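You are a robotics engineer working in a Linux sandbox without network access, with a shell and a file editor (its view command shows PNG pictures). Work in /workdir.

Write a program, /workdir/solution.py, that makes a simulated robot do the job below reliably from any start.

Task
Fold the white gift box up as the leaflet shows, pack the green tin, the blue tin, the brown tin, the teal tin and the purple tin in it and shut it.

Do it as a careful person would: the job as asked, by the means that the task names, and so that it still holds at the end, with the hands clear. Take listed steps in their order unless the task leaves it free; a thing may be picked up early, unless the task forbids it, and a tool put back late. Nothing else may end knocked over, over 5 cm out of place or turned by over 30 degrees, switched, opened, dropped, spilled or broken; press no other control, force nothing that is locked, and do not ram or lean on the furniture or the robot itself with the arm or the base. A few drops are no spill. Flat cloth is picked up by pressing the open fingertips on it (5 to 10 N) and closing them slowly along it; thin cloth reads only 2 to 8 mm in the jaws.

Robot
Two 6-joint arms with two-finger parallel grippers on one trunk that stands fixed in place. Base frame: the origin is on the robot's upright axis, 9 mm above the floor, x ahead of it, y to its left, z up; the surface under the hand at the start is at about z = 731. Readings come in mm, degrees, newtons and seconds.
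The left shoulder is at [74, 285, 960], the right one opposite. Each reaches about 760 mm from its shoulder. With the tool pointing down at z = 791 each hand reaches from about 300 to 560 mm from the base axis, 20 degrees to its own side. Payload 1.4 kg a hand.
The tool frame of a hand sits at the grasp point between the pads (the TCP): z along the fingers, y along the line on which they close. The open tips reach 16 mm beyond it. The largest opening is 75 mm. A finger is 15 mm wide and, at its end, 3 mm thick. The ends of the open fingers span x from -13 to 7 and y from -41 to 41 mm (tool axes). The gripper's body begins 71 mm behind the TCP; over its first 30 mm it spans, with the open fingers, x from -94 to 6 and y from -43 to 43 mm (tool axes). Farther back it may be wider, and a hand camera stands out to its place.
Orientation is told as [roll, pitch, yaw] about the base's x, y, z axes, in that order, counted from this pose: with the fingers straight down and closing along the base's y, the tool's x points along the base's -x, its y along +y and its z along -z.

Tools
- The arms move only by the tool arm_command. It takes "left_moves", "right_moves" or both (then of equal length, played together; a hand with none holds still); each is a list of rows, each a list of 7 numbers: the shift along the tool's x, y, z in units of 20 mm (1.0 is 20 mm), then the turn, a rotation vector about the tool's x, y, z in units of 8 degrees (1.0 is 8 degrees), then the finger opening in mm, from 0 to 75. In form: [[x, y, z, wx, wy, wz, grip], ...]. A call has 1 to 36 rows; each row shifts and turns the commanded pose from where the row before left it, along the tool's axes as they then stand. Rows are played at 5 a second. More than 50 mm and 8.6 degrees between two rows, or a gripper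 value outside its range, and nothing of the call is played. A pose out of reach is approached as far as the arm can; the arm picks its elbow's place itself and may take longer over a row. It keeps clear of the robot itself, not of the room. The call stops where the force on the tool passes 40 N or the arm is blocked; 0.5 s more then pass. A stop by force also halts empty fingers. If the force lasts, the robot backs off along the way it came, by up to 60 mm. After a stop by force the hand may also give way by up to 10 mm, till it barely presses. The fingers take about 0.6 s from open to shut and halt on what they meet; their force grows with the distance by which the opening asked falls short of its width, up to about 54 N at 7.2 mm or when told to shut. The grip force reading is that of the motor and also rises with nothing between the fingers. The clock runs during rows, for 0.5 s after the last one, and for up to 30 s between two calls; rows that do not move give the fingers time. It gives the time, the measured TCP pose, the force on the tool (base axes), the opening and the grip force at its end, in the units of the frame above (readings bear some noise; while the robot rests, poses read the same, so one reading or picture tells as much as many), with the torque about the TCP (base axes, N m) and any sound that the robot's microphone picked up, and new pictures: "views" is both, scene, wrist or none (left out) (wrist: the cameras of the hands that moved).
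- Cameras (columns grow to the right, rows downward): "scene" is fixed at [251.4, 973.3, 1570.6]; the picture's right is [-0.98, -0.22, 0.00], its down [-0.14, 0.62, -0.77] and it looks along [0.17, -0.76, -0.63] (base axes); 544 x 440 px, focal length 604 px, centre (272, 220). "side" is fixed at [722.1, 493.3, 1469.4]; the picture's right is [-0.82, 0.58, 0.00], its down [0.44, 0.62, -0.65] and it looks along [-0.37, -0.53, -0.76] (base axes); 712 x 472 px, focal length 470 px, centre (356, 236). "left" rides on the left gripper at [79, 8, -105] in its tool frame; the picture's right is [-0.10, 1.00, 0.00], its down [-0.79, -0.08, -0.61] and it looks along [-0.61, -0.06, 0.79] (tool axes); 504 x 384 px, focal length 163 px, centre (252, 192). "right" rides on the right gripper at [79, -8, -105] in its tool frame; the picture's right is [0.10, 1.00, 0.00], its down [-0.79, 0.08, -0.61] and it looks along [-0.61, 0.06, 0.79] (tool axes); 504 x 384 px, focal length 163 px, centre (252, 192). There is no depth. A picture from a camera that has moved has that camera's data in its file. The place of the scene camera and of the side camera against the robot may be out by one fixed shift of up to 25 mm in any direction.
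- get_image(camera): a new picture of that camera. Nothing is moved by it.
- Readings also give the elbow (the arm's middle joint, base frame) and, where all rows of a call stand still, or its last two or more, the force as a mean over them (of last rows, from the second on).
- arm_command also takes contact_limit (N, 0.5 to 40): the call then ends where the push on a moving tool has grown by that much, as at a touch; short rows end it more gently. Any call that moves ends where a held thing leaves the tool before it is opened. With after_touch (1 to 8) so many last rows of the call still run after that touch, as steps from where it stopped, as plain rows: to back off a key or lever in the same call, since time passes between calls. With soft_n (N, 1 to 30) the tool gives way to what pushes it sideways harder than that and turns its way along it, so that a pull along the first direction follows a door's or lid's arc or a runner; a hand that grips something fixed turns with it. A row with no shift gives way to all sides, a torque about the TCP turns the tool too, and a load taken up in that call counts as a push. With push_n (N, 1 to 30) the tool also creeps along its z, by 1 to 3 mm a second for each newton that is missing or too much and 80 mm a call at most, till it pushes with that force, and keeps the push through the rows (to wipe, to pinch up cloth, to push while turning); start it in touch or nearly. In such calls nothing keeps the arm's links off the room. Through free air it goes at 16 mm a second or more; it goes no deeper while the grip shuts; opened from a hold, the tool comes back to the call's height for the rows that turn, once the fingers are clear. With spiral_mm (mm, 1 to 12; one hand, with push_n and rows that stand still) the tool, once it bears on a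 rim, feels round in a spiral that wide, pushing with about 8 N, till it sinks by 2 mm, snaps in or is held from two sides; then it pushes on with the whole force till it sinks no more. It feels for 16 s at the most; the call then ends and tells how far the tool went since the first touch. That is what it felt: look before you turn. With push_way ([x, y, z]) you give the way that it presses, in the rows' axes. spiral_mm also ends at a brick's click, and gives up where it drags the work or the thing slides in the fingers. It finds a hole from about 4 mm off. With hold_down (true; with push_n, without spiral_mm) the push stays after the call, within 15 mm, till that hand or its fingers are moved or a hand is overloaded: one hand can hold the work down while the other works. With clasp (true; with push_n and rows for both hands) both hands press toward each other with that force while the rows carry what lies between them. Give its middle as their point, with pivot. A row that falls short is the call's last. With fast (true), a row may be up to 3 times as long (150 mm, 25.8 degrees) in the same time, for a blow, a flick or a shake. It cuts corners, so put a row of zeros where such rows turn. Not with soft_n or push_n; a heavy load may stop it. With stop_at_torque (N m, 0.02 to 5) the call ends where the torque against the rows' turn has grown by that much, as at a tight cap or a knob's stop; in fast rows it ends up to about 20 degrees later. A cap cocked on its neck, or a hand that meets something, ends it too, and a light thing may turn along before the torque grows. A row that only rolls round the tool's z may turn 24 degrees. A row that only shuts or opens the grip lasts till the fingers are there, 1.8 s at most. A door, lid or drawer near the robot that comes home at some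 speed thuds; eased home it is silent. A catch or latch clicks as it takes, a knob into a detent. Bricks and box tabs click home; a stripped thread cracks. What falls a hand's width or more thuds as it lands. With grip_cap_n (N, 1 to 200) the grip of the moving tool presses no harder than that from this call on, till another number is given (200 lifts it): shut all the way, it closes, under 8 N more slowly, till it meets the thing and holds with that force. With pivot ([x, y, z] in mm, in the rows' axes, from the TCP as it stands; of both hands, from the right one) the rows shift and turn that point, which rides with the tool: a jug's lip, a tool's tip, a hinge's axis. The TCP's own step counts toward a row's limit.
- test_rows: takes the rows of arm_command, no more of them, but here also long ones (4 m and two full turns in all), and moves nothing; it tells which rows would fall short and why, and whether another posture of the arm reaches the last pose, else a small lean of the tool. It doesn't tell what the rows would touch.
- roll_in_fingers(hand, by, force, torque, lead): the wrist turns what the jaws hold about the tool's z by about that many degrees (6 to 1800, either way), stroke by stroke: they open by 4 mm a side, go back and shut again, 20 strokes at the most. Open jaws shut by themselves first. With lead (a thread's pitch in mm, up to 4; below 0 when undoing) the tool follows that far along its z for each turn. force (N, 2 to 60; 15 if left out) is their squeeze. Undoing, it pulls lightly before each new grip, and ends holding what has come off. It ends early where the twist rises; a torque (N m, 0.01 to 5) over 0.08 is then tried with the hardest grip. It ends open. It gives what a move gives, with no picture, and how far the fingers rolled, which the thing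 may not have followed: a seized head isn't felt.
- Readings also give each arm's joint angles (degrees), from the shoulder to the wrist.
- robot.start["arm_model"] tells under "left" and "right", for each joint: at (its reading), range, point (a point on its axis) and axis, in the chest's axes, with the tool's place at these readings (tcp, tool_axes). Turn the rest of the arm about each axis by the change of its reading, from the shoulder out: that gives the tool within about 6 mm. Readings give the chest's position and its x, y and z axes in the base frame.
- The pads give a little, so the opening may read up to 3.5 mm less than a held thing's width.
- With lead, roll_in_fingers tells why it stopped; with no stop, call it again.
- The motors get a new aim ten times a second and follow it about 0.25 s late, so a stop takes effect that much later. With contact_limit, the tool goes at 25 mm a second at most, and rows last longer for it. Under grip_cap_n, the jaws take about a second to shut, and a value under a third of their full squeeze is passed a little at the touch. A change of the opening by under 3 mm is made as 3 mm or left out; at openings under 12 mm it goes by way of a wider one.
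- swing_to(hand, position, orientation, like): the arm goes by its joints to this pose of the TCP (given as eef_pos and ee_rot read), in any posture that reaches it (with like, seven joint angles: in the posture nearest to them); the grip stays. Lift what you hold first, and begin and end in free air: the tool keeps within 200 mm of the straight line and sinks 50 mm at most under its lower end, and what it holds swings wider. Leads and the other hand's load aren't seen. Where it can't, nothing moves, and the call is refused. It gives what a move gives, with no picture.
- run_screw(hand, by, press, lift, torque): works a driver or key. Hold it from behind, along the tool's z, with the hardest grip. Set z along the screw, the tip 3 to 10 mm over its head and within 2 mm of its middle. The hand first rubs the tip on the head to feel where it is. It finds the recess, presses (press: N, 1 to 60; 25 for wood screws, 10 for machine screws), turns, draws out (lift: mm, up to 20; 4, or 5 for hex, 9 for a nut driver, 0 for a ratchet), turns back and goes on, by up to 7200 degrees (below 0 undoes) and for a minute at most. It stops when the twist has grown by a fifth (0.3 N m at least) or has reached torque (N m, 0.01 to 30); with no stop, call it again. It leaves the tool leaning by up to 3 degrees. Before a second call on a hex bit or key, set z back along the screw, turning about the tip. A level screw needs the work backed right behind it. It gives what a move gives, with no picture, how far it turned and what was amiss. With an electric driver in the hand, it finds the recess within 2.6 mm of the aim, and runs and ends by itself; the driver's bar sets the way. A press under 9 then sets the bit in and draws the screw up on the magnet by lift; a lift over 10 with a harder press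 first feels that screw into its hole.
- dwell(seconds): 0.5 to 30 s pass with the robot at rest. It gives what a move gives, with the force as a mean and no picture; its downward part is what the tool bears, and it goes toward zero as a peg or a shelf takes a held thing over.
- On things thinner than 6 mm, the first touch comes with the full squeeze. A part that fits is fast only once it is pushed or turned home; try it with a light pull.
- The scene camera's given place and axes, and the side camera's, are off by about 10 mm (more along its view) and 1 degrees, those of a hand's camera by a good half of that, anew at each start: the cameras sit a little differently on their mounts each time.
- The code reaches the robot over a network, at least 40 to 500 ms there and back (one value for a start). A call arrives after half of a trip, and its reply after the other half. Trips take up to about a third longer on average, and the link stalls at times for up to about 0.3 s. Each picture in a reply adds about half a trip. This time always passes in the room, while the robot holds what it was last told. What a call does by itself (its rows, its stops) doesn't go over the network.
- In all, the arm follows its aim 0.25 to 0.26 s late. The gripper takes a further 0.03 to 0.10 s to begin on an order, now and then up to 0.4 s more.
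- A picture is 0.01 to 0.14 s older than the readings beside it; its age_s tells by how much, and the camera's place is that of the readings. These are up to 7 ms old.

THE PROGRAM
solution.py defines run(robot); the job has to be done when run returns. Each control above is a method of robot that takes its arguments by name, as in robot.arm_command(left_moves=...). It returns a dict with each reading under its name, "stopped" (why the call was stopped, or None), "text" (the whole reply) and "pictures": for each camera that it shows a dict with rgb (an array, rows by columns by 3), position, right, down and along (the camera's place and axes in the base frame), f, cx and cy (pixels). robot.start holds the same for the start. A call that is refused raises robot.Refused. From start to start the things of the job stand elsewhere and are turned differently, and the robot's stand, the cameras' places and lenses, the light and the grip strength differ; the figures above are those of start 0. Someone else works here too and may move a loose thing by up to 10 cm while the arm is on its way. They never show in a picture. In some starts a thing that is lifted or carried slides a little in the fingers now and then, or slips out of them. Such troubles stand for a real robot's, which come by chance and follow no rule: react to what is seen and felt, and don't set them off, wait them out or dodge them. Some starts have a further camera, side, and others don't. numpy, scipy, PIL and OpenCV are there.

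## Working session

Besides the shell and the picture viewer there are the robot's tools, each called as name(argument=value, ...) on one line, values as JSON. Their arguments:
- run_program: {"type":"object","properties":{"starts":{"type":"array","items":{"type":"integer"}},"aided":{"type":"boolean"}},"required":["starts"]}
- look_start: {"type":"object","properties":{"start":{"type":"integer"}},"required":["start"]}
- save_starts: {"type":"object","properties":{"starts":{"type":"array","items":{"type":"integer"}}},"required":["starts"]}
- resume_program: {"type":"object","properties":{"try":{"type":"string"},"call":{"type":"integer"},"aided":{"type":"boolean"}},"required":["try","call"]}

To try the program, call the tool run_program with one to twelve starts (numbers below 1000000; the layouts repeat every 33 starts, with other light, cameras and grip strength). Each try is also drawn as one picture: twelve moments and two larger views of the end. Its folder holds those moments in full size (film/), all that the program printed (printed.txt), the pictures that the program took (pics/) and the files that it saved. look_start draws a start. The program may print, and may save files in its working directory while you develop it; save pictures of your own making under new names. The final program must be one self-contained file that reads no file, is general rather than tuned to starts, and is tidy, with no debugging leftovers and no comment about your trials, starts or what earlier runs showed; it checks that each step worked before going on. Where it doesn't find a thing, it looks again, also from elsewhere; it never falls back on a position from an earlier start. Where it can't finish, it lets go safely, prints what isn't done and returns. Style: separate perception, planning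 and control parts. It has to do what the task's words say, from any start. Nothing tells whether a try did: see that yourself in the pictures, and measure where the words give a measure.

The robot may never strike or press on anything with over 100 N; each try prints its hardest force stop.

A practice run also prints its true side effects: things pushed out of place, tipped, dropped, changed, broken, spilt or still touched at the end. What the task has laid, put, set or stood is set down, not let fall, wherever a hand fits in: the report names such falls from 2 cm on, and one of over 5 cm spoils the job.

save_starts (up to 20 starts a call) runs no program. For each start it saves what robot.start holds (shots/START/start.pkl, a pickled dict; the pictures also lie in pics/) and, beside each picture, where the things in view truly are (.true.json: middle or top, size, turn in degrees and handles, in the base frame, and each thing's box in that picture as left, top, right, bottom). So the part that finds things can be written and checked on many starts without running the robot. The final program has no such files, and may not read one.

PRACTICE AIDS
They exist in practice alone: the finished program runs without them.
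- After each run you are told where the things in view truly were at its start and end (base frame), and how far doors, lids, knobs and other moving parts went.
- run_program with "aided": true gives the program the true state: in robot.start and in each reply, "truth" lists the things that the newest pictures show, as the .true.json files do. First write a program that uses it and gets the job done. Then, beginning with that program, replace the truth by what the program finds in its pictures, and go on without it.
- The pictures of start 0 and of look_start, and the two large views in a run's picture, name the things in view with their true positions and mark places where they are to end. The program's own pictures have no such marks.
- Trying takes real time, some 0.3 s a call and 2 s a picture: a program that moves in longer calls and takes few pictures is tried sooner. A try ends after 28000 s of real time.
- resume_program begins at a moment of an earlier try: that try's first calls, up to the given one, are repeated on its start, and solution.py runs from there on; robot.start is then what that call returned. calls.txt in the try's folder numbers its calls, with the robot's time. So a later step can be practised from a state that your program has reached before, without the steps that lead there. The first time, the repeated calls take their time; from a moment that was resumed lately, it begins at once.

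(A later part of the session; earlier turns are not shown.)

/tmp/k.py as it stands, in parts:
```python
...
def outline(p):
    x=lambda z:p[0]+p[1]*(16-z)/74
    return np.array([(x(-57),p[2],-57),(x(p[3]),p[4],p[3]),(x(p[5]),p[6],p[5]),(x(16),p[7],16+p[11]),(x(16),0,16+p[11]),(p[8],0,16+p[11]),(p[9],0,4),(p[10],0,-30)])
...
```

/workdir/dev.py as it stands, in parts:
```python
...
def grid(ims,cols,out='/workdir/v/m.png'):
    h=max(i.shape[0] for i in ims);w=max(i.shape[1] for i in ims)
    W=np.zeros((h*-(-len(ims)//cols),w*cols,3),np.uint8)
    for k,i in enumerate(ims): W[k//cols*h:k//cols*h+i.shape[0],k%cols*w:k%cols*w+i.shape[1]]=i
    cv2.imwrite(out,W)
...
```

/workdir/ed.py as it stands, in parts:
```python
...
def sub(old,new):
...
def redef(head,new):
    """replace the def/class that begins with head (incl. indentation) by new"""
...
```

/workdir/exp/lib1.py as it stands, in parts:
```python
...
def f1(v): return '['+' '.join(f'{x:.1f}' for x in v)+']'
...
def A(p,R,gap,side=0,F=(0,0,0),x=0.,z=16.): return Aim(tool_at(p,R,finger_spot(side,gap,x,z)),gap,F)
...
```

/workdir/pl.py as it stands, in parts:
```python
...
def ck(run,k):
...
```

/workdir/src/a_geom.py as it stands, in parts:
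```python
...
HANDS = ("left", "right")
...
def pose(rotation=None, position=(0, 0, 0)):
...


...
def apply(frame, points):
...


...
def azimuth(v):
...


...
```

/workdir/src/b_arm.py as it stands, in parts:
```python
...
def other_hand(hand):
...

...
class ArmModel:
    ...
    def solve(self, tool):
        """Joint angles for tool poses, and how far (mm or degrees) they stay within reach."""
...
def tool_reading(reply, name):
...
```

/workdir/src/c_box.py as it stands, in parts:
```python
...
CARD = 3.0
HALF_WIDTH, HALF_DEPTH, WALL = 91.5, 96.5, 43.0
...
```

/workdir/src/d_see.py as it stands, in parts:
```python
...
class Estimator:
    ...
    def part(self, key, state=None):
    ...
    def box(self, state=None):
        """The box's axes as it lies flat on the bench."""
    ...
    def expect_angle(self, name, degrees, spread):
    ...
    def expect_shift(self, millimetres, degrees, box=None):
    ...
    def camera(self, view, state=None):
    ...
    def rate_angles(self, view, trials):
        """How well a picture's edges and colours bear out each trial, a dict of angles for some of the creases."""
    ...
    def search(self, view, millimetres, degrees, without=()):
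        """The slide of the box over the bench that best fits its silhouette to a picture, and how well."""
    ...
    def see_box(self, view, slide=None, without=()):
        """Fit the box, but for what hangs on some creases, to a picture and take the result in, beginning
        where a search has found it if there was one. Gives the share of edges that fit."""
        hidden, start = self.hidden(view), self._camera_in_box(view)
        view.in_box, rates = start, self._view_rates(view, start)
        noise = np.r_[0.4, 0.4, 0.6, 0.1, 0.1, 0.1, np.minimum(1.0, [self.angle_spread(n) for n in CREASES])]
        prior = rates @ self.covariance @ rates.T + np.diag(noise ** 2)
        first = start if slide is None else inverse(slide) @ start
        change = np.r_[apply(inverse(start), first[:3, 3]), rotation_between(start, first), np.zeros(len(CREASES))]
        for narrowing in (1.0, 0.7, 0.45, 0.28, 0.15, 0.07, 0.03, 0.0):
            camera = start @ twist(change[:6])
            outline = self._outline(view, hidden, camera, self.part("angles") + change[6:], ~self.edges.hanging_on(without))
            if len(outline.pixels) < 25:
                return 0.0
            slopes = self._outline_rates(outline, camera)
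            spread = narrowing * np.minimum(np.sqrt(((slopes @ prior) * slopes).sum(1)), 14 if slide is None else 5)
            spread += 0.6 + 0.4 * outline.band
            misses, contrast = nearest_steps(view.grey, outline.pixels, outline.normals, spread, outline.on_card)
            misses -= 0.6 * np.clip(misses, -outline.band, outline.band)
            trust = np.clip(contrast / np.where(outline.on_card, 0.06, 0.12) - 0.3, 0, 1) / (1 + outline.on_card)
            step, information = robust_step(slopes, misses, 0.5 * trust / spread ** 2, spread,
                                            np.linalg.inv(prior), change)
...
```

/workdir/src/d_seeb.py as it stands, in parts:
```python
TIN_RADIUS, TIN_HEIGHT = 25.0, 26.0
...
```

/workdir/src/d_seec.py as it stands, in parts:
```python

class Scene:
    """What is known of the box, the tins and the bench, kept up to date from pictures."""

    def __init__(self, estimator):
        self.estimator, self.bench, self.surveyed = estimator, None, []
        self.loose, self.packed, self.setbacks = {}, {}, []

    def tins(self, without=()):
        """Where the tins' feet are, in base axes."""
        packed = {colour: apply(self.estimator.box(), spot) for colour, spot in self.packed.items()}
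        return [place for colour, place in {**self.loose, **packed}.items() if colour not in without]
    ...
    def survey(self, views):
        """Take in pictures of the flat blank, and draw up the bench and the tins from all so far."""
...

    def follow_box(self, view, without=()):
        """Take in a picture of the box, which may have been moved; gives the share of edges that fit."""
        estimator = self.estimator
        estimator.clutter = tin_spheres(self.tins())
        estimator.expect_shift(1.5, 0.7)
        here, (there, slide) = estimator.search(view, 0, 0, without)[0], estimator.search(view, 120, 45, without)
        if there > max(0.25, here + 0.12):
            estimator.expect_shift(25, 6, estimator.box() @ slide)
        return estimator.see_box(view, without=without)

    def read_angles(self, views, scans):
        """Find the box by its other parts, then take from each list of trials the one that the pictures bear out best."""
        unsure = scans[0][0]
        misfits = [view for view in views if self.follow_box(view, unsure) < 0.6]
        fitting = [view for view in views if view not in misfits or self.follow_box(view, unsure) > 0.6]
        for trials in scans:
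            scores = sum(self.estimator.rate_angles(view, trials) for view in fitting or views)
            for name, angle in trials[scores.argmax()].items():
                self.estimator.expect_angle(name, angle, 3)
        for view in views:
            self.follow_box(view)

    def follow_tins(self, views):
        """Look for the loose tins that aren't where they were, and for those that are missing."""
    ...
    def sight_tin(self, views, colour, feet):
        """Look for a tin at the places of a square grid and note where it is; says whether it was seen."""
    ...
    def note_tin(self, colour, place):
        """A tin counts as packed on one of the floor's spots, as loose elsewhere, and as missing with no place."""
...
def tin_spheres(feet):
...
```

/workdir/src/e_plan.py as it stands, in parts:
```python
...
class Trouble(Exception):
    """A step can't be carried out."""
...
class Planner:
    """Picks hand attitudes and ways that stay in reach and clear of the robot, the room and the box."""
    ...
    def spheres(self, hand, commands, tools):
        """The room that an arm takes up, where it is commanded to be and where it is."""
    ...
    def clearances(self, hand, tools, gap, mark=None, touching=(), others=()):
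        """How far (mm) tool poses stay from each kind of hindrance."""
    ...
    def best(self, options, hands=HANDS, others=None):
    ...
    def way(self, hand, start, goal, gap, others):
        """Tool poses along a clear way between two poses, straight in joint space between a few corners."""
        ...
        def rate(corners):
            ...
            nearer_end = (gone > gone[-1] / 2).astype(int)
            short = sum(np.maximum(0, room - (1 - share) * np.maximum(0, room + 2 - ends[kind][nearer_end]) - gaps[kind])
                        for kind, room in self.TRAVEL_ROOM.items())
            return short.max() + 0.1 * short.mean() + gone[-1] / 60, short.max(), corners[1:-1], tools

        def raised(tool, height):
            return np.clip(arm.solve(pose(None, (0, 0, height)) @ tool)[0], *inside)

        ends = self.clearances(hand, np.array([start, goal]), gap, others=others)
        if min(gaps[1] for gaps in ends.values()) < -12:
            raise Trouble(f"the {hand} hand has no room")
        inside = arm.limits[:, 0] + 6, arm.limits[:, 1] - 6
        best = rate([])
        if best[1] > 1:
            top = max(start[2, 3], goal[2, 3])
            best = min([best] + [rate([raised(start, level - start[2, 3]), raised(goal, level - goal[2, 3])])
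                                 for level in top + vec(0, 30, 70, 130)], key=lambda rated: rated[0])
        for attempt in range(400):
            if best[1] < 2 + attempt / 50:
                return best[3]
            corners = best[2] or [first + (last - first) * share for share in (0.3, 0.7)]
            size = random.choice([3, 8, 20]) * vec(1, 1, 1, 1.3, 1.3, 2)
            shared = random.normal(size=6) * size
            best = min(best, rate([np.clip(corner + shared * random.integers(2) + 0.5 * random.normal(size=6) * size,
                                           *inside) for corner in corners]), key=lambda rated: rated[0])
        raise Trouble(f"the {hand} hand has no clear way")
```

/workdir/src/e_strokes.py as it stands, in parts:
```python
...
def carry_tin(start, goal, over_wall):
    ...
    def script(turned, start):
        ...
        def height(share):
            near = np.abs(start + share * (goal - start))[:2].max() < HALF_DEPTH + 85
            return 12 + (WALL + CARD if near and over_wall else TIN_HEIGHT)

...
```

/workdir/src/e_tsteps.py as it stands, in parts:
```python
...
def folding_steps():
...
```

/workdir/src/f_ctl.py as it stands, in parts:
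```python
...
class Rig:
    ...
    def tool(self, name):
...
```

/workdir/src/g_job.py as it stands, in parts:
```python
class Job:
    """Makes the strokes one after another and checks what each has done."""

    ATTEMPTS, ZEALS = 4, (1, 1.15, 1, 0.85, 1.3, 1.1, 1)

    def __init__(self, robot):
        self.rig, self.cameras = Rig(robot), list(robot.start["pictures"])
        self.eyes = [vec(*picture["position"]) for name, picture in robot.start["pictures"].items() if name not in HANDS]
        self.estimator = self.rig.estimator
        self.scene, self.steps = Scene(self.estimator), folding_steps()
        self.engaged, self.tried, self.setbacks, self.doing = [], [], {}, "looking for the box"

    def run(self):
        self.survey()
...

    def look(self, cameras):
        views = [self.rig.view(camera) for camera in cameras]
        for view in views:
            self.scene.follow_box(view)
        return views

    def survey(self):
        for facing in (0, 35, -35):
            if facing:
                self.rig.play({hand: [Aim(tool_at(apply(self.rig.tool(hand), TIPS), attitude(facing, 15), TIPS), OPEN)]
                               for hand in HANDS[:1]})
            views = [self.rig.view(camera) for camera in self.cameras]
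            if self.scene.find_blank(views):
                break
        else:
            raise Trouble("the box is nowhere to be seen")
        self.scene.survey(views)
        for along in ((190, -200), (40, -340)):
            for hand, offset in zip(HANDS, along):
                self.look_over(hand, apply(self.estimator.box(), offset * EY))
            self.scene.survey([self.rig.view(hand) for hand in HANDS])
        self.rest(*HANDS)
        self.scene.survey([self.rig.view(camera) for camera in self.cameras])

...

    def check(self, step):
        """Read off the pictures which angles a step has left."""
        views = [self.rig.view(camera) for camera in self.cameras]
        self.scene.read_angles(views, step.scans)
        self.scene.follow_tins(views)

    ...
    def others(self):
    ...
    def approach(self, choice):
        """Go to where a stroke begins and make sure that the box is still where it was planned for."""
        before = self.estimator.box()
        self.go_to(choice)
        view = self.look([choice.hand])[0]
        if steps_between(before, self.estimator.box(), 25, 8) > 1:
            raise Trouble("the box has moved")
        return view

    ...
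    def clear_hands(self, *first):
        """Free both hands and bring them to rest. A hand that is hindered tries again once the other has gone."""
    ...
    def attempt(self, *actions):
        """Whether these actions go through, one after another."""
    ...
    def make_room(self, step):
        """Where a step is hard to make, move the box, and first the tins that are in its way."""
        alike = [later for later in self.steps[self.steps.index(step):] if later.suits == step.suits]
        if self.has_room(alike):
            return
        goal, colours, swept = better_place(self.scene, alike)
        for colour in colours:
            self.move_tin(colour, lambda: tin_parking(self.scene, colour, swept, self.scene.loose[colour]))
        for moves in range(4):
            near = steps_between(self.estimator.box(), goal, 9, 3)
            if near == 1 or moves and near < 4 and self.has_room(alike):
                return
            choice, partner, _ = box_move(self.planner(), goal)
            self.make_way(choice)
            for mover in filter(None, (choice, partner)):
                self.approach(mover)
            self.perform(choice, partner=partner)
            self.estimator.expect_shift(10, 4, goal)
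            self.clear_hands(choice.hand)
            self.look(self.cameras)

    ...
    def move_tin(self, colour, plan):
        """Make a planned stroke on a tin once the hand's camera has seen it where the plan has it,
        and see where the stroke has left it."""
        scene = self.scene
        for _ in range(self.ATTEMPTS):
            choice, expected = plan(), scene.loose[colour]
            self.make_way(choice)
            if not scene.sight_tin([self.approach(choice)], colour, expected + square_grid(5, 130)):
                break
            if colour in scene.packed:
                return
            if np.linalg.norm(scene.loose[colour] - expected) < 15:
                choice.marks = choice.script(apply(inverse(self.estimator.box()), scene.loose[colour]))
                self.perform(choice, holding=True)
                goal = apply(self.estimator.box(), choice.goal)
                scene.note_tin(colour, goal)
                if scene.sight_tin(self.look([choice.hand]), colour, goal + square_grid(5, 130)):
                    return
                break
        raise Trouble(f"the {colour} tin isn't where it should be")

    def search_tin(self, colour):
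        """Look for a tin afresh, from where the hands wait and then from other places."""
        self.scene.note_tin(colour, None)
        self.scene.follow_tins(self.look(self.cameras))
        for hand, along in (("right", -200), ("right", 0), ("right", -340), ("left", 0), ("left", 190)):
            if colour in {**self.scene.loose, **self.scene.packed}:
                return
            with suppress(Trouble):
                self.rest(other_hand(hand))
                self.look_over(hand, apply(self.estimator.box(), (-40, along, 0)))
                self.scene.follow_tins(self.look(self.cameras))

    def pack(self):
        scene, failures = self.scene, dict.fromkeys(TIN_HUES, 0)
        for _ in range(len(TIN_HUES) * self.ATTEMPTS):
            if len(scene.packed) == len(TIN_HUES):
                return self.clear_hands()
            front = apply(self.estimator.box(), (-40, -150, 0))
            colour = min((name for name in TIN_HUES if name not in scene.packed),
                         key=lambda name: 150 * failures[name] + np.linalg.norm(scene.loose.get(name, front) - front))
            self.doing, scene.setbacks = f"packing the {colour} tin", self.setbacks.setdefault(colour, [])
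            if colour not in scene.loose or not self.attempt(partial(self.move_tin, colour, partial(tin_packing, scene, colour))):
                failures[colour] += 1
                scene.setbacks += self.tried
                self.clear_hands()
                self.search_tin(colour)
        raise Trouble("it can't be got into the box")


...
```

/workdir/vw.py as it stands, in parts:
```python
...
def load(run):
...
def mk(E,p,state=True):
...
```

```bash
cd /workdir && cat > t_fit.py <<'EOF'
exec(open('/workdir/vw.py').read().split("if __name__")[0])
out=[]
for run in sys.argv[2:]:
    E,vs=load(run)
    for p in vs[14:]:
        v=mk(E,p);E.clutter=tin_spheres([*p['loose'].values(),*[apply(E.box(),x) for x in p['packed'].values()]]);E.last=None
        E.expect_shift(1.5,.7);q=E.see_box(v);n=0 if E.last is None else int((~E.last[2].on_card).sum())
        err=np.linalg.norm((E.part('place')-p['place'])[:2]) if p['place'] is not None else -1
        out.append((run,p['n'],p['name'],p['doing'],q,n,err))
pickle.dump(out,open(sys.argv[1],'wb'))
EOF
(OMP_NUM_THREADS=1 python3 t_fit.py /tmp/f1.pkl 103_start102 103_start105 103_start110 103_start115 103_start118 &  OMP_NUM_THREADS=1 python3 t_fit.py /tmp/f2.pkl 103_start117 103_start120 103_start124 103_start126 103_start127 103_start130; wait)
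cat > /tmp/s.py <<'EOF'
import pickle,numpy as np
R=pickle.load(open('/tmp/f1.pkl','rb'))+pickle.load(open('/tmp/f2.pkl','rb'))
ok=[r for r in R if not(r[0].endswith('118') and r[1]>837)];bad=[r for r in R if r not in ok]
for name,S in (('ok',ok),('bad',bad)):
  print(name,len(S))
  for lo,hi in ((0,25),(25,50),(50,100),(100,200),(200,9999)):
    q=np.array([r[4] for r in S if lo<=r[5]<hi]);print(' n',lo,hi,np.histogram(q,[0,.1,.2,.3,.4,.5,.6,.7,1.01])[0])
for r in ok:
    if r[5]>=25 and r[4]<.36: print(r[0][-3:],r[1],r[2],r[3],f'{r[4]:.2f}',r[5],f'{r[6]:.0f}')
EOF
python3 /tmp/s.py | head -90
```

```text
ok 2050
 n 0 25 [58  0  0  0  0  0  0  6]
 n 25 50 [ 0  0  1  0  0  0  1 14]
 n 50 100 [ 0  0  0  0  1  2  7 25]
 n 100 200 [  0   0   1   1   5  22  62 707]
 n 200 9999 [   0    2    4    1    3   12   42 1073]
bad 44
 n 0 25 [7 0 0 0 0 0 0 0]
 n 25 50 [0 0 0 0 0 0 0 0]
 n 50 100 [0 4 0 0 0 0 0 0]
 n 100 200 [11  6  1  1  0  0  0  0]
 n 200 9999 [5 9 0 0 0 0 0 0]
110 86 scene loosening side+ 0.17 388 37
110 87 right loosening side+ 0.20 272 37
110 88 left loosening side+ 0.27 296 37
110 89 side loosening side+ 0.10 383 37
118 799 right packing the blue tin 0.30 27 7
130 101 scene loosening side+ 0.24 266 44
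130 103 left loosening side+ 0.29 330 44
130 104 side loosening side+ 0.28 197 44
```

```bash
cd /workdir && cat > /tmp/s.py <<'EOF'
exec(open('/workdir/vw.py').read().split("if __name__")[0])
C=pickle.load(open('/workdir/runs/103_start118/calls.pkl','rb'));E,vs=load('103_start118');A=E.arms['left'];print(A.limits.T)
last=None
for n,k,kw,r in C:
    if 942<n and k=='arm_command' and r['left_joint angles']!=last:
        last=r['left_joint angles'];q,m=A.solve(tool_reading(r,'left'));print(n,last,np.round(q),round(float(m),1),r['left_eef_pos'],r['left_ee_rot'])
EOF
python3 /tmp/s.py | tail -32 | cut -c1-200; sed -n 1,159p src/b_arm.py
```

```text
[[-148.  -88.    2.  -88.    2. -118.]
 [ 173.  118.  175.   88.  178.  118.]]
944 [14.2, 0.2, 0.0, 37.0, 37.4, 55.2, -100.2] [  14.   -0.   37.   37.   55. -100.] 10.9 [380.4, 158.0, 1525.6] [103.4, 18.7, -135.6]
946 [-37.3, 20.0, 0.0, 70.1, 33.3, 47.2, -55.2] [-37.  20.  70.  33.  47. -55.] 45.2 [530.3, 550.1, 1126.1] [49.6, -51.5, -66.9]
948 [-32.4, 56.6, 0.0, 93.0, 69.0, 19.2, -42.5] [-32.  57.  93.  69.  19. -42.] 17.2 [386.5, 332.7, 822.4] [-75.1, -2.2, 19.6]
951 [5.9, 23.0, 0.0, 127.6, 8.8, 40.7, 34.3] [  6.  23. 128.   9.  41.  34.] 38.7 [362.7, 125.9, 852.9] [-52.1, 6.3, 15.8]
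953 [6.3, 27.4, 0.0, 128.1, 5.8, 37.8, 41.5] [  6.  27. 128.   6.  38.  41.] 35.8 [357.1, 117.0, 840.8] [-53.1, 14.8, 18.5]
955 [-1.5, 22.9, 0.0, 125.1, 22.0, 36.3, 28.3] [ -2.  23. 125.  22.  36.  28.] 34.3 [356.0, 161.6, 867.1] [-53.2, 13.0, 18.3]
957 [-6.6, 8.1, 0.0, 90.4, 74.7, 77.2, -64.9] [ -7.   8.  90.  75.  77. -65.] 13.3 [376.6, 338.9, 999.0] [0.8, -14.5, -59.1]
963 [-36.2, 37.2, 0.0, 138.1, -26.8, 18.0, 28.8] [-36.  37. 138. -26.  18.  29.] 15.9 [384.3, 333.0, 821.3] [-74.7, -3.8, 44.7]
966 [12.2, 15.0, 0.0, 151.3, -42.7, 69.0, 52.5] [ 12.  15. 151. -43.  69.  52.] 23.7 [402.3, 131.7, 848.5] [-56.5, -20.4, 40.0]
968 [15.6, 29.8, 0.0, 151.0, -52.6, 72.4, 53.5] [ 16.  30. 151. -53.  72.  53.] 24.0 [390.0, 120.9, 785.5] [-51.6, -18.5, 38.3]
970 [15.5, 29.8, 0.0, 151.0, -52.6, 72.4, 53.5] [ 15.  30. 151. -52.  72.  53.] 24.0 [390.0, 121.1, 785.3] [-51.5, -18.5, 38.3]
973 [15.6, 29.8, 0.0, 151.0, -52.6, 72.4, 53.5] [ 16.  30. 151. -52.  72.  53.] 24.0 [389.9, 121.0, 785.3] [-51.5, -18.5, 38.3]
977 [15.5, 29.9, 0.0, 151.0, -52.4, 73.0, 53.5] [ 16.  30. 151. -52.  73.  54.] 24.0 [390.2, 122.5, 783.7] [-51.1, -18.6, 38.7]
979 [15.0, 29.6, 0.0, 150.7, -53.7, 73.2, 53.6] [ 15.  30. 151. -54.  73.  54.] 24.2 [398.5, 124.8, 790.1] [-52.6, -19.7, 40.0]
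981 [16.1, 29.5, 0.0, 150.6, -55.9, 71.5, 54.4] [ 16.  29. 151. -56.  72.  54.] 24.3 [398.6, 112.3, 799.8] [-55.5, -19.7, 38.9]
984 [16.1, 29.5, 0.0, 150.6, -55.9, 71.2, 54.3] [ 16.  29. 151. -56.  71.  54.] 24.3 [398.2, 111.6, 800.0] [-55.7, -19.6, 38.7]
986 [15.2, 29.5, 0.0, 150.6, -54.5, 73.3, 54.0] [ 15.  29. 151. -55.  73.  54.] 24.4 [401.7, 122.4, 794.1] [-53.7, -20.1, 40.4]
988 [14.8, 30.2, 0.0, 150.4, -56.2, 73.4, 52.8] [ 15.  30. 150. -56.  73.  53.] 24.7 [406.4, 124.5, 794.6] [-54.4, -21.7, 40.4]
990 [5.7, 21.0, 0.0, 153.3, -49.7, 66.3, 46.7] [  6.  21. 153. -50.  66.  47.] 21.7 [405.8, 169.0, 822.6] [-55.5, -23.5, 40.9]
992 [5.7, 21.0, 0.0, 153.4, -49.8, 66.3, 46.7] [  6.  21. 153. -50.  66.  47.] 21.6 [405.7, 168.9, 822.4] [-55.5, -23.5, 40.9]
999 [-7.1, 8.5, 0.0, 89.5, 75.5, 76.9, -65.1] [ -7.   9.  89.  76.  77. -65.] 12.5 [376.9, 340.9, 1000.9] [0.5, -14.6, -58.8]
1005 [-60.8, -42.2, 0.0, 90.0, -2.2, 25.6, 5.9] [-61. -42.  90.  -3.  25.   6.] 23.4 [249.1, 327.1, 1432.6] [118.6, -50.9, -123.2]

# ---------------------------------------------------------------------------
# Robot model
# ---------------------------------------------------------------------------

FINGER_END = 17.7
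TIPS = (-1, 0, FINGER_END)
OPEN = 75.0
CHEST = vec((-160, -450, 800), (160, 450, 850))


def other_hand(hand):
    return HANDS[hand == "left"]


def finger_spot(side, gap, x=0.0, z=FINGER_END):
    """A point on the pad of the finger on the tool's +y (1) or -y (-1) side."""
    return vec(x, side * gap / 2, z)


class ArmModel:
    """Closed-form kinematics and a hull of spheres for one arm."""

    JOINTS = [0, 1, 3, 4, 5, 6]
    STIFFNESS = np.radians([80, 80, 80, 10, 10, 10])
    FLEX = vec(0.18, 0.035, 0.06, 0.35, 0.45, 0.4)
    FRICTION = vec(0.15, 0.36, 0.24, 0.22, 0.2, 0.16)
    FINGER_HULL = np.array([
        (1, 1, 10, 5), (0, 2, 1, 7), (-1, 3, -12, 8), (-15, 3, -12, 7), (-1, 6, -27, 9),
        (-16, 6, -27, 9), (-30, 5, -27, 8), (-3, 9, -44, 12), (-24, 9, -44, 12), (-46, 8, -44, 11),
        (-4, 11, -60, 14), (-30, 11, -60, 14), (-55, 11, -58, 13), (-76, 10, -58, 18)], float)
    BODY_HULL = np.array(
        [(x, y, -76, 19) for x in (-12, -45, -78) for y in (-30, 0, 30)]
        + [(-44, 0, z, 32) for z in (-100, -125, -150, -175)] + [(-82, 0, -98, 18)], float)

    def __init__(self, name, start):
        model = start["arm_model"][name]
        at = np.array(model["at"])[self.JOINTS]
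        points = np.array(model["point"])[self.JOINTS] + start["chest position"]
        axes = np.array(model["axis"])[self.JOINTS]
        tool = pose(Rotation.from_matrix(np.array(model["tool_axes"]).T).as_matrix(),
                    np.add(model["tcp"], start["chest position"]))
        self.limits = np.array(model["range"])[self.JOINTS]
        self.mirror = np.sign(axes[0, 2])
        self.base = vec(*points[0, :2], points[1, 2])
        out = heading(self.mirror * at[0])
        forearm = points[3] - points[2]
        wrist = points[5] + axes[5] * ((points[4] - points[5]) @ axes[5])
        self.shoulder = (points[1] - self.base) @ out
        self.upper = np.linalg.norm(points[2] - points[1])
        self.fore = np.linalg.norm(forearm)
        self.crank = at[1] + at[2] - np.degrees(np.arctan2(forearm @ out, forearm[2]))
        self.link = np.linalg.norm(wrist - points[3])
        self.wrist = apply(inverse(tool), wrist)
        self.camera = inverse(tool_reading(start, name)) @ camera_pose(start["pictures"][name])

    @staticmethod
    def _pitched(out, degrees):
        a = np.radians(degrees)[..., None]
        return np.sin(a) * out + np.cos(a) * EZ

    def _plane(self, q1):
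        a = np.radians(self.mirror * q1)
        return (np.stack([np.cos(a), np.sin(a), 0 * a], -1), np.stack([-np.sin(a), np.cos(a), 0 * a], -1))

    def chain(self, q):
        """Tool pose, and a point on and the direction of each joint's axis."""
        q = np.asarray(q, float)
        out, across = self._plane(q[..., 0])
        pitch = q[..., 1:4].sum(-1)
        shoulder = self.base + self.shoulder * out
        elbow = shoulder + self.upper * self._pitched(out, q[..., 1])
        knuckle = elbow + self.fore * self._pitched(out, q[..., 1] + q[..., 2] - self.crank)
        along, back = self._pitched(out, pitch), self._pitched(out, pitch + 90)
        wrist = knuckle + self.link * along
        swing = np.radians(self.mirror * (q[..., 4] - 90))[..., None]
        spin = np.radians(self.mirror * q[..., 5])[..., None]
        z = np.cos(swing) * along - np.sin(swing) * across
        x = np.cos(spin) * back + np.sin(spin) * np.cross(z, back)
        tool = np.zeros(q.shape[:-1] + (4, 4))
        tool[..., :3, :3] = np.stack([x, np.cross(z, x), z], -1)
        tool[..., :3, 3] = wrist - tool[..., :3, :3] @ self.wrist
        tool[..., 3, 3] = 1
        points = np.stack([self.base + 0 * out, shoulder, elbow, knuckle, wrist, wrist], -2)
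        axes = np.stack([self.mirror * EZ + 0 * out, across, across, across, self.mirror * back, self.mirror * z], -2)
        return tool, points, axes

    def solve(self, tool):
        """Joint angles for tool poses, and how far (mm or degrees) they stay within reach."""
        wrist = tool[..., :3, 3] + tool[..., :3, :3] @ self.wrist - self.base
        q1 = self.mirror * np.degrees(np.arctan2(wrist[..., 1], wrist[..., 0]))
        out, across = self._plane(q1)
        x, z = tool[..., :3, 0], tool[..., :3, 2]
        q5 = 90 - self.mirror * np.degrees(np.arcsin(np.clip((z * across).sum(-1), -1, 1)))
        pitch = np.degrees(np.arctan2((z * out).sum(-1), z[..., 2])) % 360
        back = self._pitched(out, pitch + 90)
        q6 = self.mirror * np.degrees(np.arctan2((x * np.cross(z, back)).sum(-1), (x * back).sum(-1)))
        knuckle = wrist - self.link * self._pitched(out, pitch) - self.shoulder * out
        span = np.linalg.norm(knuckle, axis=-1)
        bend = np.arccos(np.clip((span ** 2 - self.upper ** 2 - self.fore ** 2) / (2 * self.upper * self.fore), -1, 1))
        q2 = np.degrees(np.arctan2((knuckle * out).sum(-1), knuckle[..., 2])
                        - np.arctan2(self.fore * np.sin(bend), self.upper + self.fore * np.cos(bend)))
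        q3 = np.degrees(bend) + self.crank
        q = np.stack([q1, q2, q3, pitch - q2 - q3, q5, q6], -1)
        margin = np.minimum(q - self.limits[:, 0], self.limits[:, 1] - q).min(-1)
        return q, np.minimum(margin, self.upper + self.fore - span)

    def levers(self, q):
        """Joint torques (N m) for each newton and each N m that the fingertips exert."""
        tool, points, axes = self.chain(q)
        tips = tool[..., None, :3, 3] + FINGER_END * tool[..., None, :3, 2]
        return np.cross(axes, tips - points) / 1000, axes

    def give(self, q, force, torque):
        """How far (degrees) the joints give way when the fingertips exert a force and a torque."""
        per_force, per_torque = self.levers(q)
        return (per_force @ force + per_torque @ torque) * (1 / self.STIFFNESS + self.FLEX)

    def weight_torques(self, q):
        tool, points, axes = self.chain(q)
        _, shoulder, elbow, knuckle, wrist, _ = np.moveaxis(points, -2, 0)
        masses = [(2, 1.4, (shoulder + elbow) / 2), (3, 1.0, (elbow + knuckle) / 2),
                  (4, 0.5, wrist - 45 * axes[..., 4, :]), (5, 1.0, tool[..., :3, :] @ (-42, 0, -115, 1))]
        return sum(np.cross(centre[..., None, :] - points, axes)[..., 2] * mass * 0.00981 * (np.arange(6) < joints)
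                   for joints, mass, centre in masses)

    def hand_hull(self, gap):
        """Spheres (x, y, z, radius) in tool axes: fingers, body and camera."""
        finger = self.FINGER_HULL + (0, gap / 2, 0, 0)
        lens = self.camera[:3, 3] - 12 * self.camera[:3, 2]
        rod = [(x, lens[1] / 2, lens[2], 9) for x in np.arange(-5, lens[0] - 15, 17)]
        return np.vstack([finger, finger * (1, -1, 1, 1), self.BODY_HULL, rod, [(*lens, 19)]])

    def hull(self, tool, gap):
        """Centres and radii of spheres around the hand (first) and the arm."""
        hand = self.hand_hull(gap)
        _, points, axes = self.chain(self.solve(tool)[0])
        shoulder, elbow, knuckle, wrist = (points[..., i, :] for i in (1, 2, 3, 4))
        ahead = unit(knuckle - elbow)
        lift = np.cross(ahead, axes[..., 1, :])
        motor = -self.mirror * axes[..., 4, :]
        arm = [(wrist + 66 * motor, 41), ((wrist + knuckle) / 2 + 25 * motor, 38),
               (knuckle, 54), (elbow, 55), (elbow + 40 * lift + 31 * ahead, 82)]
        arm += [(knuckle + t * (elbow + 58 * lift - knuckle), max(34, 19 + 45 * t)) for t in np.arange(1, 6) / 6]
        arm += [(shoulder + t * (elbow - shoulder), 44) for t in (0.2, 0.4, 0.6, 0.8)]
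        centres = np.einsum("...ij,kj->...ki", tool[..., :3, :3], hand[:, :3]) + tool[..., None, :3, 3]
        return (np.concatenate([centres, np.stack([c for c, _ in arm], -2)], -2),
                np.r_[hand[:, 3], [r for _, r in arm]])


def tool_reading(reply, name):
    rotation = Rotation.from_euler("xyz", reply[name + "_ee_rot"], degrees=True).as_matrix()
    return pose(rotation @ np.diag([-1.0, 1, -1]), reply[name + "_eef_pos"])


def camera_pose(picture):
    axes = np.column_stack([picture["right"], picture["down"], picture["along"]])
    return pose(Rotation.from_matrix(axes).as_matrix(), picture["position"])
```

```bash
cd /workdir && cat > /tmp/s.py <<'EOF'
exec(open('/workdir/vw.py').read().split("if __name__")[0])
for d in sorted(glob.glob('/workdir/runs/103*')+glob.glob('/workdir/runs/099*')):
    if not glob.glob(d+'/calls.pkl'): continue
    C=pickle.load(open(d+'/calls.pkl','rb'));out=[];prev=None
    for n,k,kw,r in C:
        if k=='arm_command' and prev:
            for h in HANDS:
                if h+'_moves' in kw:
                    T=tool_reading(prev,h);zs=[]
                    for row in kw[h+'_moves']:
                        T=T@pose(Rotation.from_rotvec(np.array(row[3:6])*8,degrees=True).as_matrix(),np.array(row[:3])*20);zs.append((T[2,3],T[2,2]))
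                    z=np.max(zs,0)
                    if z[0]>1160 or z[1]>0.1: out.append(f'{n}{h[0]}:{z[0]:.0f}/{z[1]:.1f}')
        if k in('arm_command','dwell'): prev=r
    print(d[-3:],*out)
EOF
python3 /tmp/s.py | cut -c1-250
```

```text
t67 209l:1208/-0.5 569l:1176/-0.5 827r:1404/-0.2 829r:1430/-0.1 863l:1315/-0.1
t68 970l:1330/-0.1
t69
t72
t73 968l:1180/-0.3 1009l:1219/-0.2 1247l:1222/-0.3 1249l:1173/-0.2
t74
t75
t77
t80 543l:1476/0.2 545l:1423/0.1 558l:1403/0.0 560l:1213/-0.4 595l:1198/-0.6 636l:1225/-0.5 900l:1378/-0.1 902l:1215/-0.2
t81 1002l:1242/-0.1
t83 776l:1409/-0.0 778l:1294/-0.2
t86 115l:1166/-0.6 466r:1252/-0.3 751r:1388/-0.1 753r:1173/-0.6 781l:1193/-0.4 783l:1191/-0.3
102 297l:1248/-0.6 864l:1241/-0.4 881l:1194/-0.4 883l:1192/-0.3
105 198l:1206/-0.5 237l:1209/-0.5 386l:1307/-0.2 935r:1185/-0.5 972l:1184/-0.1 974l:1190/-0.1 1012l:1206/-0.6 1024l:1300/-0.2
110 81l:1225/-0.5 83l:1199/-0.5 304l:1397/-0.2 306l:1190/-0.7 319l:1241/-0.2 521l:1267/-0.3 523l:1182/-0.4 666l:1193/-0.5 668l:1180/-0.5 705l:1253/-0.3 794l:1258/-0.3 927l:1281/-0.4 1106l:1161/-0.5 1310l:1255/-0.3 1312l:1181/-0.6 1333l:1336/-0.2
115 1147r:1265/-0.5 1149r:1176/-0.5
117 703l:1259/-0.3 985l:1278/-0.2
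118 944l:1546/0.2 946l:1522/0.2 1005l:1561/0.4
120 669l:1195/-0.3 671l:1169/-0.3 853r:1193/-0.7 901l:1235/-0.2
124
126 901l:1173/-0.3 903l:1182/-0.6 971l:1304/-0.3 1051l:1283/-0.2 1053l:1300/-0.3
127 1053l:1297/-0.2 1055l:1301/-0.2
130 984l:1252/-0.2
```

```bash
cd /workdir && cat > t_way.py <<'EOF'
exec(open('/workdir/vw.py').read().split("if __name__")[0]);exec(open('/workdir/pl.py').read().split("if __name__")[0])
import os
if not os.path.exists('/workdir/data/ways.pkl'):
  W=[]
  for d in sorted(glob.glob('/workdir/runs/103*')):
    if not glob.glob(d+'/calls.pkl') or d.endswith('118'): continue
    C=[c for c in pickle.load(open(d+'/calls.pkl','rb')) if c[1]!='get_image'];E,vs=load(d)
    for i in range(1,len(C)):
        n,k,kw,r=C[i]
        if k!='arm_command' or len(kw)>1 or [len(x) for x in C[i-1][2].values() if isinstance(x,list)][:1]==[36]: continue
        h=list(kw)[0][:-6];T=tool_reading(C[i-1][3],h);z=0;j=i
        for row in kw[h+'_moves']: T=T@pose(Rotation.from_rotvec(np.array(row[3:6])*8,degrees=True).as_matrix(),np.array(row[:3])*20);z=max(z,T[2,3])
        while len(C[j][2].get(h+'_moves',[]))==36: j+=1
        if z>1160:
            p=[p for p in vs if p['n']>n][0];W.append((d.split('/')[-1],n,h,p['state'],p['loose'],p['packed'],{x:tool_reading(C[i-1][3],x) for x in HANDS},tool_reading(C[j][3],h)))
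  pickle.dump(W,open('/workdir/data/ways.pkl','wb'))
last=None;out=[]
for run,n,h,state,loose,packed,a,b in pickle.load(open('/workdir/data/ways.pkl','rb')):
    if run!=last: S,E,c=ck(run,0);last=run
    E.state=state;S.loose,S.packed=loose,packed;P=Planner(S);o=other_hand(h);tl=lambda h,T:E.tool(h,E.arms[h].solve(T)[0]);t=time.time()
    try: w=P.way(h,tl(h,a[h]),tl(h,b),75,P.spheres(o,a[o],tl(o,a[o])));out.append(f'{w[:,2,3].max():.0f}/{len(w)}/{time.time()-t:.1f}')
    except Trouble as e: out.append(f'FAIL({run[-3:]},{n})')
print(*out)
EOF
python3 t_way.py
cat > /tmp/e1.py <<'EOF'
exec(open('/workdir/ed.py').read())
sub('''        for attempt in range(400):
            if best[1] < 2 + attempt / 50:
                return best[3]
''','''        for attempt in range(400):
            if best[1] < 2 + attempt / 50:
                return tightened(best)[3]
''')
sub('''        ends = self.clearances(hand, np.array([start, goal]), gap, others=others)
''','''        def tightened(rated):
            for shares in ((0.5, 0.5), (0.7, 1), (1, 0.7)) * (3 if rated[2] else 0):
                shorter = rate([end + share * (corner - end) for end, share, corner in zip((first, last), shares, rated[2])])
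                rated = shorter if shorter[1] < max(rated[1] + 0.2, 2) else rated
            return rated

        ends = self.clearances(hand, np.array([start, goal]), gap, others=others)
''')
EOF
python3 /tmp/e1.py; python3 t_way.py
```

```text
1030/72/0.2 1232/79/0.2 1184/159/0.3 997/7/0.0 999/5/0.1 1069/65/0.1 1170/85/0.7 1202/76/0.4 1218/68/0.3 1370/85/0.4 1218/87/0.2 1410/81/0.2 1088/81/0.3 1004/62/0.1 996/57/0.1 1002/54/0.1 1005/55/0.1 1165/62/0.2 1204/104/0.2 1068/82/0.1 1295/75/1.6 1457/109/0.7 1249/39/0.1 1047/45/0.1 1330/114/0.2 1194/91/0.1 1233/65/0.2 1008/77/0.3 1287/95/0.3 1300/125/0.2 1130/118/0.8 1338/72/0.2
1029/56/0.3 1018/58/0.3 1023/134/0.5 997/7/0.1 999/5/0.0 998/37/0.2 1012/57/0.8 999/50/0.5 1000/30/0.3 1029/35/0.5 1185/72/0.3 1056/54/0.3 1065/77/0.3 1004/62/0.2 999/56/0.2 1002/54/0.1 1005/55/0.1 1022/37/0.3 1093/69/0.2 1007/61/0.2 1085/56/1.7 928/45/0.8 1008/17/0.2 1024/39/0.2 1037/85/0.3 1053/61/0.2 1008/43/0.2 991/57/0.4 1060/66/0.4 1046/48/0.2 988/44/0.8 1047/40/0.2
```

```bash
cd /workdir && cat > /tmp/e1.py <<'EOF'
exec(open('/workdir/ed.py').read())
sub('''        where a search has found it if there was one. Gives the share of edges that fit."""''','''        where a search has found it if there was one. Gives the share of edges that fit, or NaN if few are in sight."""''')
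sub('''            if len(outline.pixels) < 25:
                return 0.0''','''            if (~outline.on_card).sum() < 35:
                return np.nan''')
redef('    def follow_box(','''
    def follow_box(self, view, without=(), reach=120):
        """Take in a picture of the box, which may have been moved; gives the share of edges that fit."""
        estimator = self.estimator
        estimator.clutter = tin_spheres(self.tins())
        estimator.expect_shift(1.5, 0.7)
        here, (there, slide) = estimator.search(view, 0, 0, without)[0], estimator.search(view, reach, reach * 3 / 8, without)
        if there > max(0.25, here + 0.12):
            estimator.expect_shift(25, 6, estimator.box() @ slide)
        return estimator.see_box(view, without=without)

    def find_box(self, views, without=()):
        """Take in several pictures of the box, searching widely while it fits none; says whether it was there."""
        fits = [self.follow_box(view, without) for view in views]
        for index, view in enumerate(views):
            if not fits[index] > 0.6:
                fits[index] = self.follow_box(view, without, 120 if np.greater(fits, POOR_FIT).any() else 264)
            view.fits = fits[index] > 0.6
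        return np.greater(fits, POOR_FIT).any()
''')
redef('    def read_angles(','''
    def read_angles(self, views, scans):
        """Take from each list of trials the one that the pictures bear out best."""
        fitting = [view for view in views if view.fits]
        for trials in scans:
            scores = sum(self.estimator.rate_angles(view, trials) for view in fitting or views)
            for name, angle in trials[scores.argmax()].items():
                self.estimator.expect_angle(name, angle, 3)
        for view in views:
            self.follow_box(view)
''')
sub('''

class Scene:''','''

POOR_FIT = 0.38


class Scene:''')
redef('    def look(self, cameras)','''
    def views(self):
        return [self.rig.view(camera) for camera in self.cameras]

    def glance(self, hand):
        """A picture from a hand's camera. If the box doesn't fit it, all cameras look for the box."""
        view = self.rig.view(hand)
        if self.scene.follow_box(view) < POOR_FIT and not self.scene.find_box([*self.views(), view]):
            raise Trouble("the box isn't where it should be")
        return view

    def look(self, without=(), missing=()):
        """Find the box, but for what hangs on some creases, and the tins with all cameras: from where
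        the hands wait and, while the box or one of the missing tins isn't seen, from other places."""
        found = []
        for hand, along in self.LOOKOUTS:
            if hand:
                self.attempt(partial(self.rest, other_hand(hand)),
                             partial(self.look_over, hand, apply(self.estimator.box(), (-40, along, 0))))
            views = self.views()
            if self.scene.find_box(views, without):
                found = views
                self.scene.follow_tins(views)
                if all(colour in {**self.scene.loose, **self.scene.packed} for colour in missing):
                    break
        if not found:
            raise Trouble("the box is nowhere to be seen")
        return found
''')
sub('''    ATTEMPTS, ZEALS = 4, (1, 1.15, 1, 0.85, 1.3, 1.1, 1)
''','''    ATTEMPTS, ZEALS = 4, (1, 1.15, 1, 0.85, 1.3, 1.1, 1)
    LOOKOUTS = (None, 0), ("right", -200), ("left", 0), ("right", 0), ("right", -340), ("left", 190)
''')
sub('''            views = [self.rig.view(camera) for camera in self.cameras]
            if self.scene.find_blank''','''            views = self.views()
            if self.scene.find_blank''')
sub('''self.scene.survey([self.rig.view(camera) for camera in self.cameras])''','''self.scene.survey(self.views())''')
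redef('    def check(','''
    def check(self, step):
        """Read off the pictures which angles a step has left."""
        self.scene.read_angles(self.look(step.scans[0][0]), step.scans)
''')
sub('view = self.look([choice.hand])[0]','view = self.glance(choice.hand)')
sub('''            self.clear_hands(choice.hand)
            self.look(self.cameras)''','''            self.clear_hands(choice.hand)
            self.look()''')
sub('scene.sight_tin(self.look([choice.hand]), colour','scene.sight_tin([self.glance(choice.hand)], colour')
redef('    def search_tin(','')
sub('''                self.search_tin(colour)
''','''                scene.note_tin(colour, None)
                self.look(missing=[colour])
''')
sub('''            near = np.abs(start + share * (goal - start))[:2].max() < HALF_DEPTH + 85
            return 12 + (WALL + CARD if near and over_wall else TIN_HEIGHT)''','''            near = np.abs(start + share * (goal - start))[:2].max() < HALF_DEPTH + 110
            return WALL + 28 if near and over_wall else TIN_HEIGHT + 18''')
EOF
python3 /tmp/e1.py; cat > /tmp/s.py <<'EOF'
exec(open('/workdir/vw.py').read().split("if __name__")[0])
import time
E,vs=load('103_start118')
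for a,b,wo in ((848,848,()),(939,942,()),(939,942,dict(back=0,lid=0)),(958,961,dict(back=0,lid=0)),(1000,1003,dict(back=0,lid=0))):
    ps=[p for p in vs if a<=p['n']<=b];V=[mk(E,p,i==0) for i,p in enumerate(ps)];S=Scene(E);S.loose,S.packed=ps[0]['loose'],ps[0]['packed'];t=time.time()
    print([v.name for v in V],S.find_box(V,wo),[v.fits for v in V],np.round(E.part('place')-ps[0]['place']),round(time.time()-t))
EOF
python3 /tmp/s.py
```

```text
['right'] False [np.False_] [  60. -146.   -6.  -31.] 1
['scene', 'right', 'left', 'side'] False [np.False_, np.False_, np.False_, np.False_] [  63. -152.   -6.  -31.] 5
['scene', 'right', 'left', 'side'] False [np.False_, np.False_, np.False_, np.False_] [  63. -152.   -6.  -31.] 3
['scene', 'right', 'left', 'side'] False [np.False_, np.False_, np.False_, np.False_] [  64. -162.   26.  -38.] 3
['scene', 'right', 'left', 'side'] True [np.False_, np.False_, np.False_, np.False_] [  40. -265.  723.  -72.] 1
```

```bash
cd /workdir && cat > /tmp/s.py <<'EOF'
exec(open('/workdir/vw.py').read().split("if __name__")[0])
import time
E,vs=load('103_start118');ims=[]
for a,b,wo in ((939,942,()),(939,942,dict(back=0,lid=0)),(1000,1003,dict(back=0,lid=0))):
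    for p in [p for p in vs if a<=p['n']<=b]:
        v=mk(E,p);sc,sl=E.search(v,264,99,wo);B=E.box()@sl;q0=E.see_box(v,without=wo);v=mk(E,p);E.expect_shift(25,6,B);q=E.see_box(v,without=wo)
        print(p['n'],v.name,f'q0 {q0:.2f} score {sc:.2f}',np.round(np.r_[B[:2,3],azimuth(B[:3,0])]-p['place'][[0,1,3]]),f'q {q:.2f}')
        if not wo: ims.append(cv2.resize(v.rgb[...,::-1],(400,300)))
grid(ims,4)
EOF
python3 /tmp/s.py
```

```text
939 scene q0 0.17 score 0.12 [ 4. -7. -3.] q 0.68
940 right q0 0.17 score 0.09 [-164. -326.  -47.] q 0.52
941 left q0 0.16 score 0.10 [10. -9. -3.] q 0.74
942 side q0 0.09 score 0.04 [10. -9. -2.] q 0.72
939 scene q0 0.10 score 0.23 [ 6. -8. -2.] q 0.75
940 right q0 0.11 score 0.19 [-165. -330.  -46.] q 0.63
941 left q0 0.10 score 0.23 [10. -6. -3.] q 0.82
942 side q0 0.09 score 0.23 [10. -9. -2.] q 0.71
1000 scene q0 0.03 score 0.11 [-130.    5.    5.] q 0.57
1001 right q0 0.04 score 0.12 [-202. -452.    3.] q 0.42
1002 left q0 0.26 score 0.14 [-195. -429.  -87.] q 0.72
1003 side q0 0.03 score 0.18 [-183. -237.    3.] q 0.58
```

View /workdir/v/m.png

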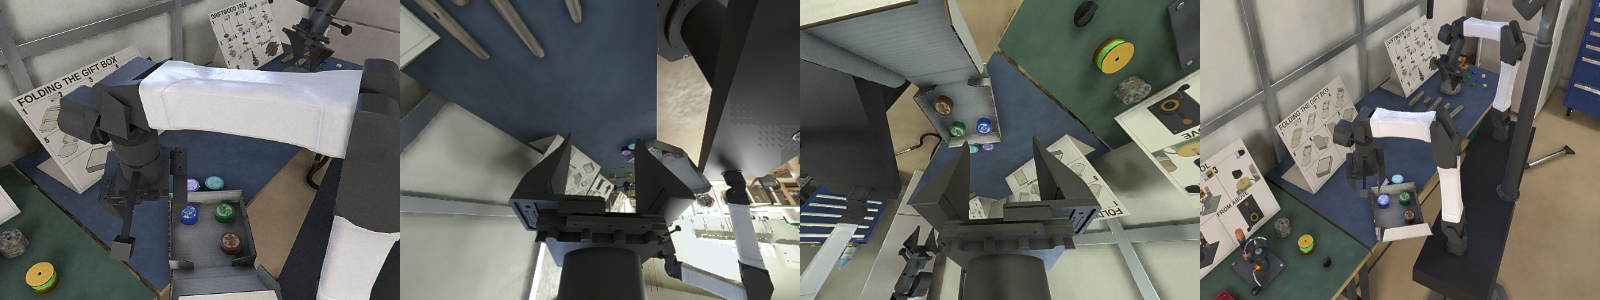

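```bash
cd /workdir && cat > /tmp/e1.py <<'EOF'
exec(open('/workdir/ed.py').read())
sub('def follow_box(self, view, without=(), reach=120):','def follow_box(self, view, without=()):')
sub('estimator.search(view, reach, reach * 3 / 8, without)','estimator.search(view, 120, 45, without)')
redef('    def find_box(','''
    def find_box(self, views, without=()):
        """Take in several pictures of the box; says whether it was there.
        A place far from the last one, found in one picture, has to be borne out by the others."""
        estimator, last = self.estimator, self.estimator.box()
        for view in views:
            view.fit = self.follow_box(view, without)
        for view in views:
            view.fit = view.fit if view.fit > GOOD_FIT else self.follow_box(view, without)
        if np.nansum([view.fit - 0.5 for view in views]) > 0:
            return True
        state, covariance = estimator.state, estimator.covariance
        for leading in views:
            estimator.state, estimator.covariance = state.copy(), covariance.copy()
            estimator.expect_shift(25, 6, estimator.box() @ estimator.search(leading, 264, 99, without)[1])
            for view in sorted(views, key=lambda view: view is not leading):
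                view.fit = estimator.see_box(view, without=without)
            if sum(view.fit > GOOD_FIT for view in views) >= 2:
                return True
        estimator.state, estimator.covariance = state, covariance
        estimator.expect_shift(0, 0, last)
        return False
''')
sub('if view.fits]','if view.fit > GOOD_FIT]')
sub('POOR_FIT = 0.38','POOR_FIT, GOOD_FIT = 0.38, 0.6')
redef('    def glance(','''
    def glance(self, hand):
        """A picture from a hand's camera. If the box doesn't fit it, all cameras look for the box."""
        view = self.rig.view(hand)
        if self.scene.follow_box(view) < POOR_FIT:
            if not self.scene.find_box([self.rig.view(camera) for camera in self.cameras if camera != hand] + [view]):
                raise Trouble("the box isn't where it should be")
        return view
''')
EOF
python3 /tmp/e1.py; cat > t_fb.py <<'EOF'
exec(open('/workdir/vw.py').read().split("if __name__")[0])
ST={s.label:s for s in folding_steps()}
for run in sys.argv[1:]:
  E,vs=load(run);out=[]
  for i,p in enumerate(vs):
    if p['name']=='scene' and p['n']>25:
        ps=[q for q in vs[i:i+4] if q['n']-p['n']<4];V=[mk(E,q,q is p) for q in ps];S=Scene(E);S.loose,S.packed=p['loose'],p['packed']
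        ok=S.find_box(V,ST[p['doing']].scans[0][0] if p['doing'] in ST else ());m=np.nanmean([v.fit for v in V]);err=np.linalg.norm((E.part('place')-p['place'])[:2])
        if not ok or m<.66 or err>25: out.append(f"{p['n']}:{ok}{np.round([v.fit for v in V],2)}e{err:.0f}")
        if len(out)>5: break
  print(run,*out,flush=True)
EOF
(OMP_NUM_THREADS=1 python3 t_fb.py 103_start118 103_start102 103_start110 103_start115 &  OMP_NUM_THREADS=1 python3 t_fb.py 103_start124 103_start126 103_start127 103_start130; wait)
```

```text
103_start124
103_start118 939:True[0.7 0.2 0.7 0.6]e13 958:True[0.7 0.5 0.3 0.8]e243 1000:False[0.5 0.4 0.4 0.6]e268 1009:True[0.7 0.6 nan 0.5]e475 1016:True[0.7 0.6 nan 0.6]e475 1023:True[0.7 0.6 nan 0.5]e475
103_start126
103_start102
103_start127
103_start130
103_start110
103_start115
```

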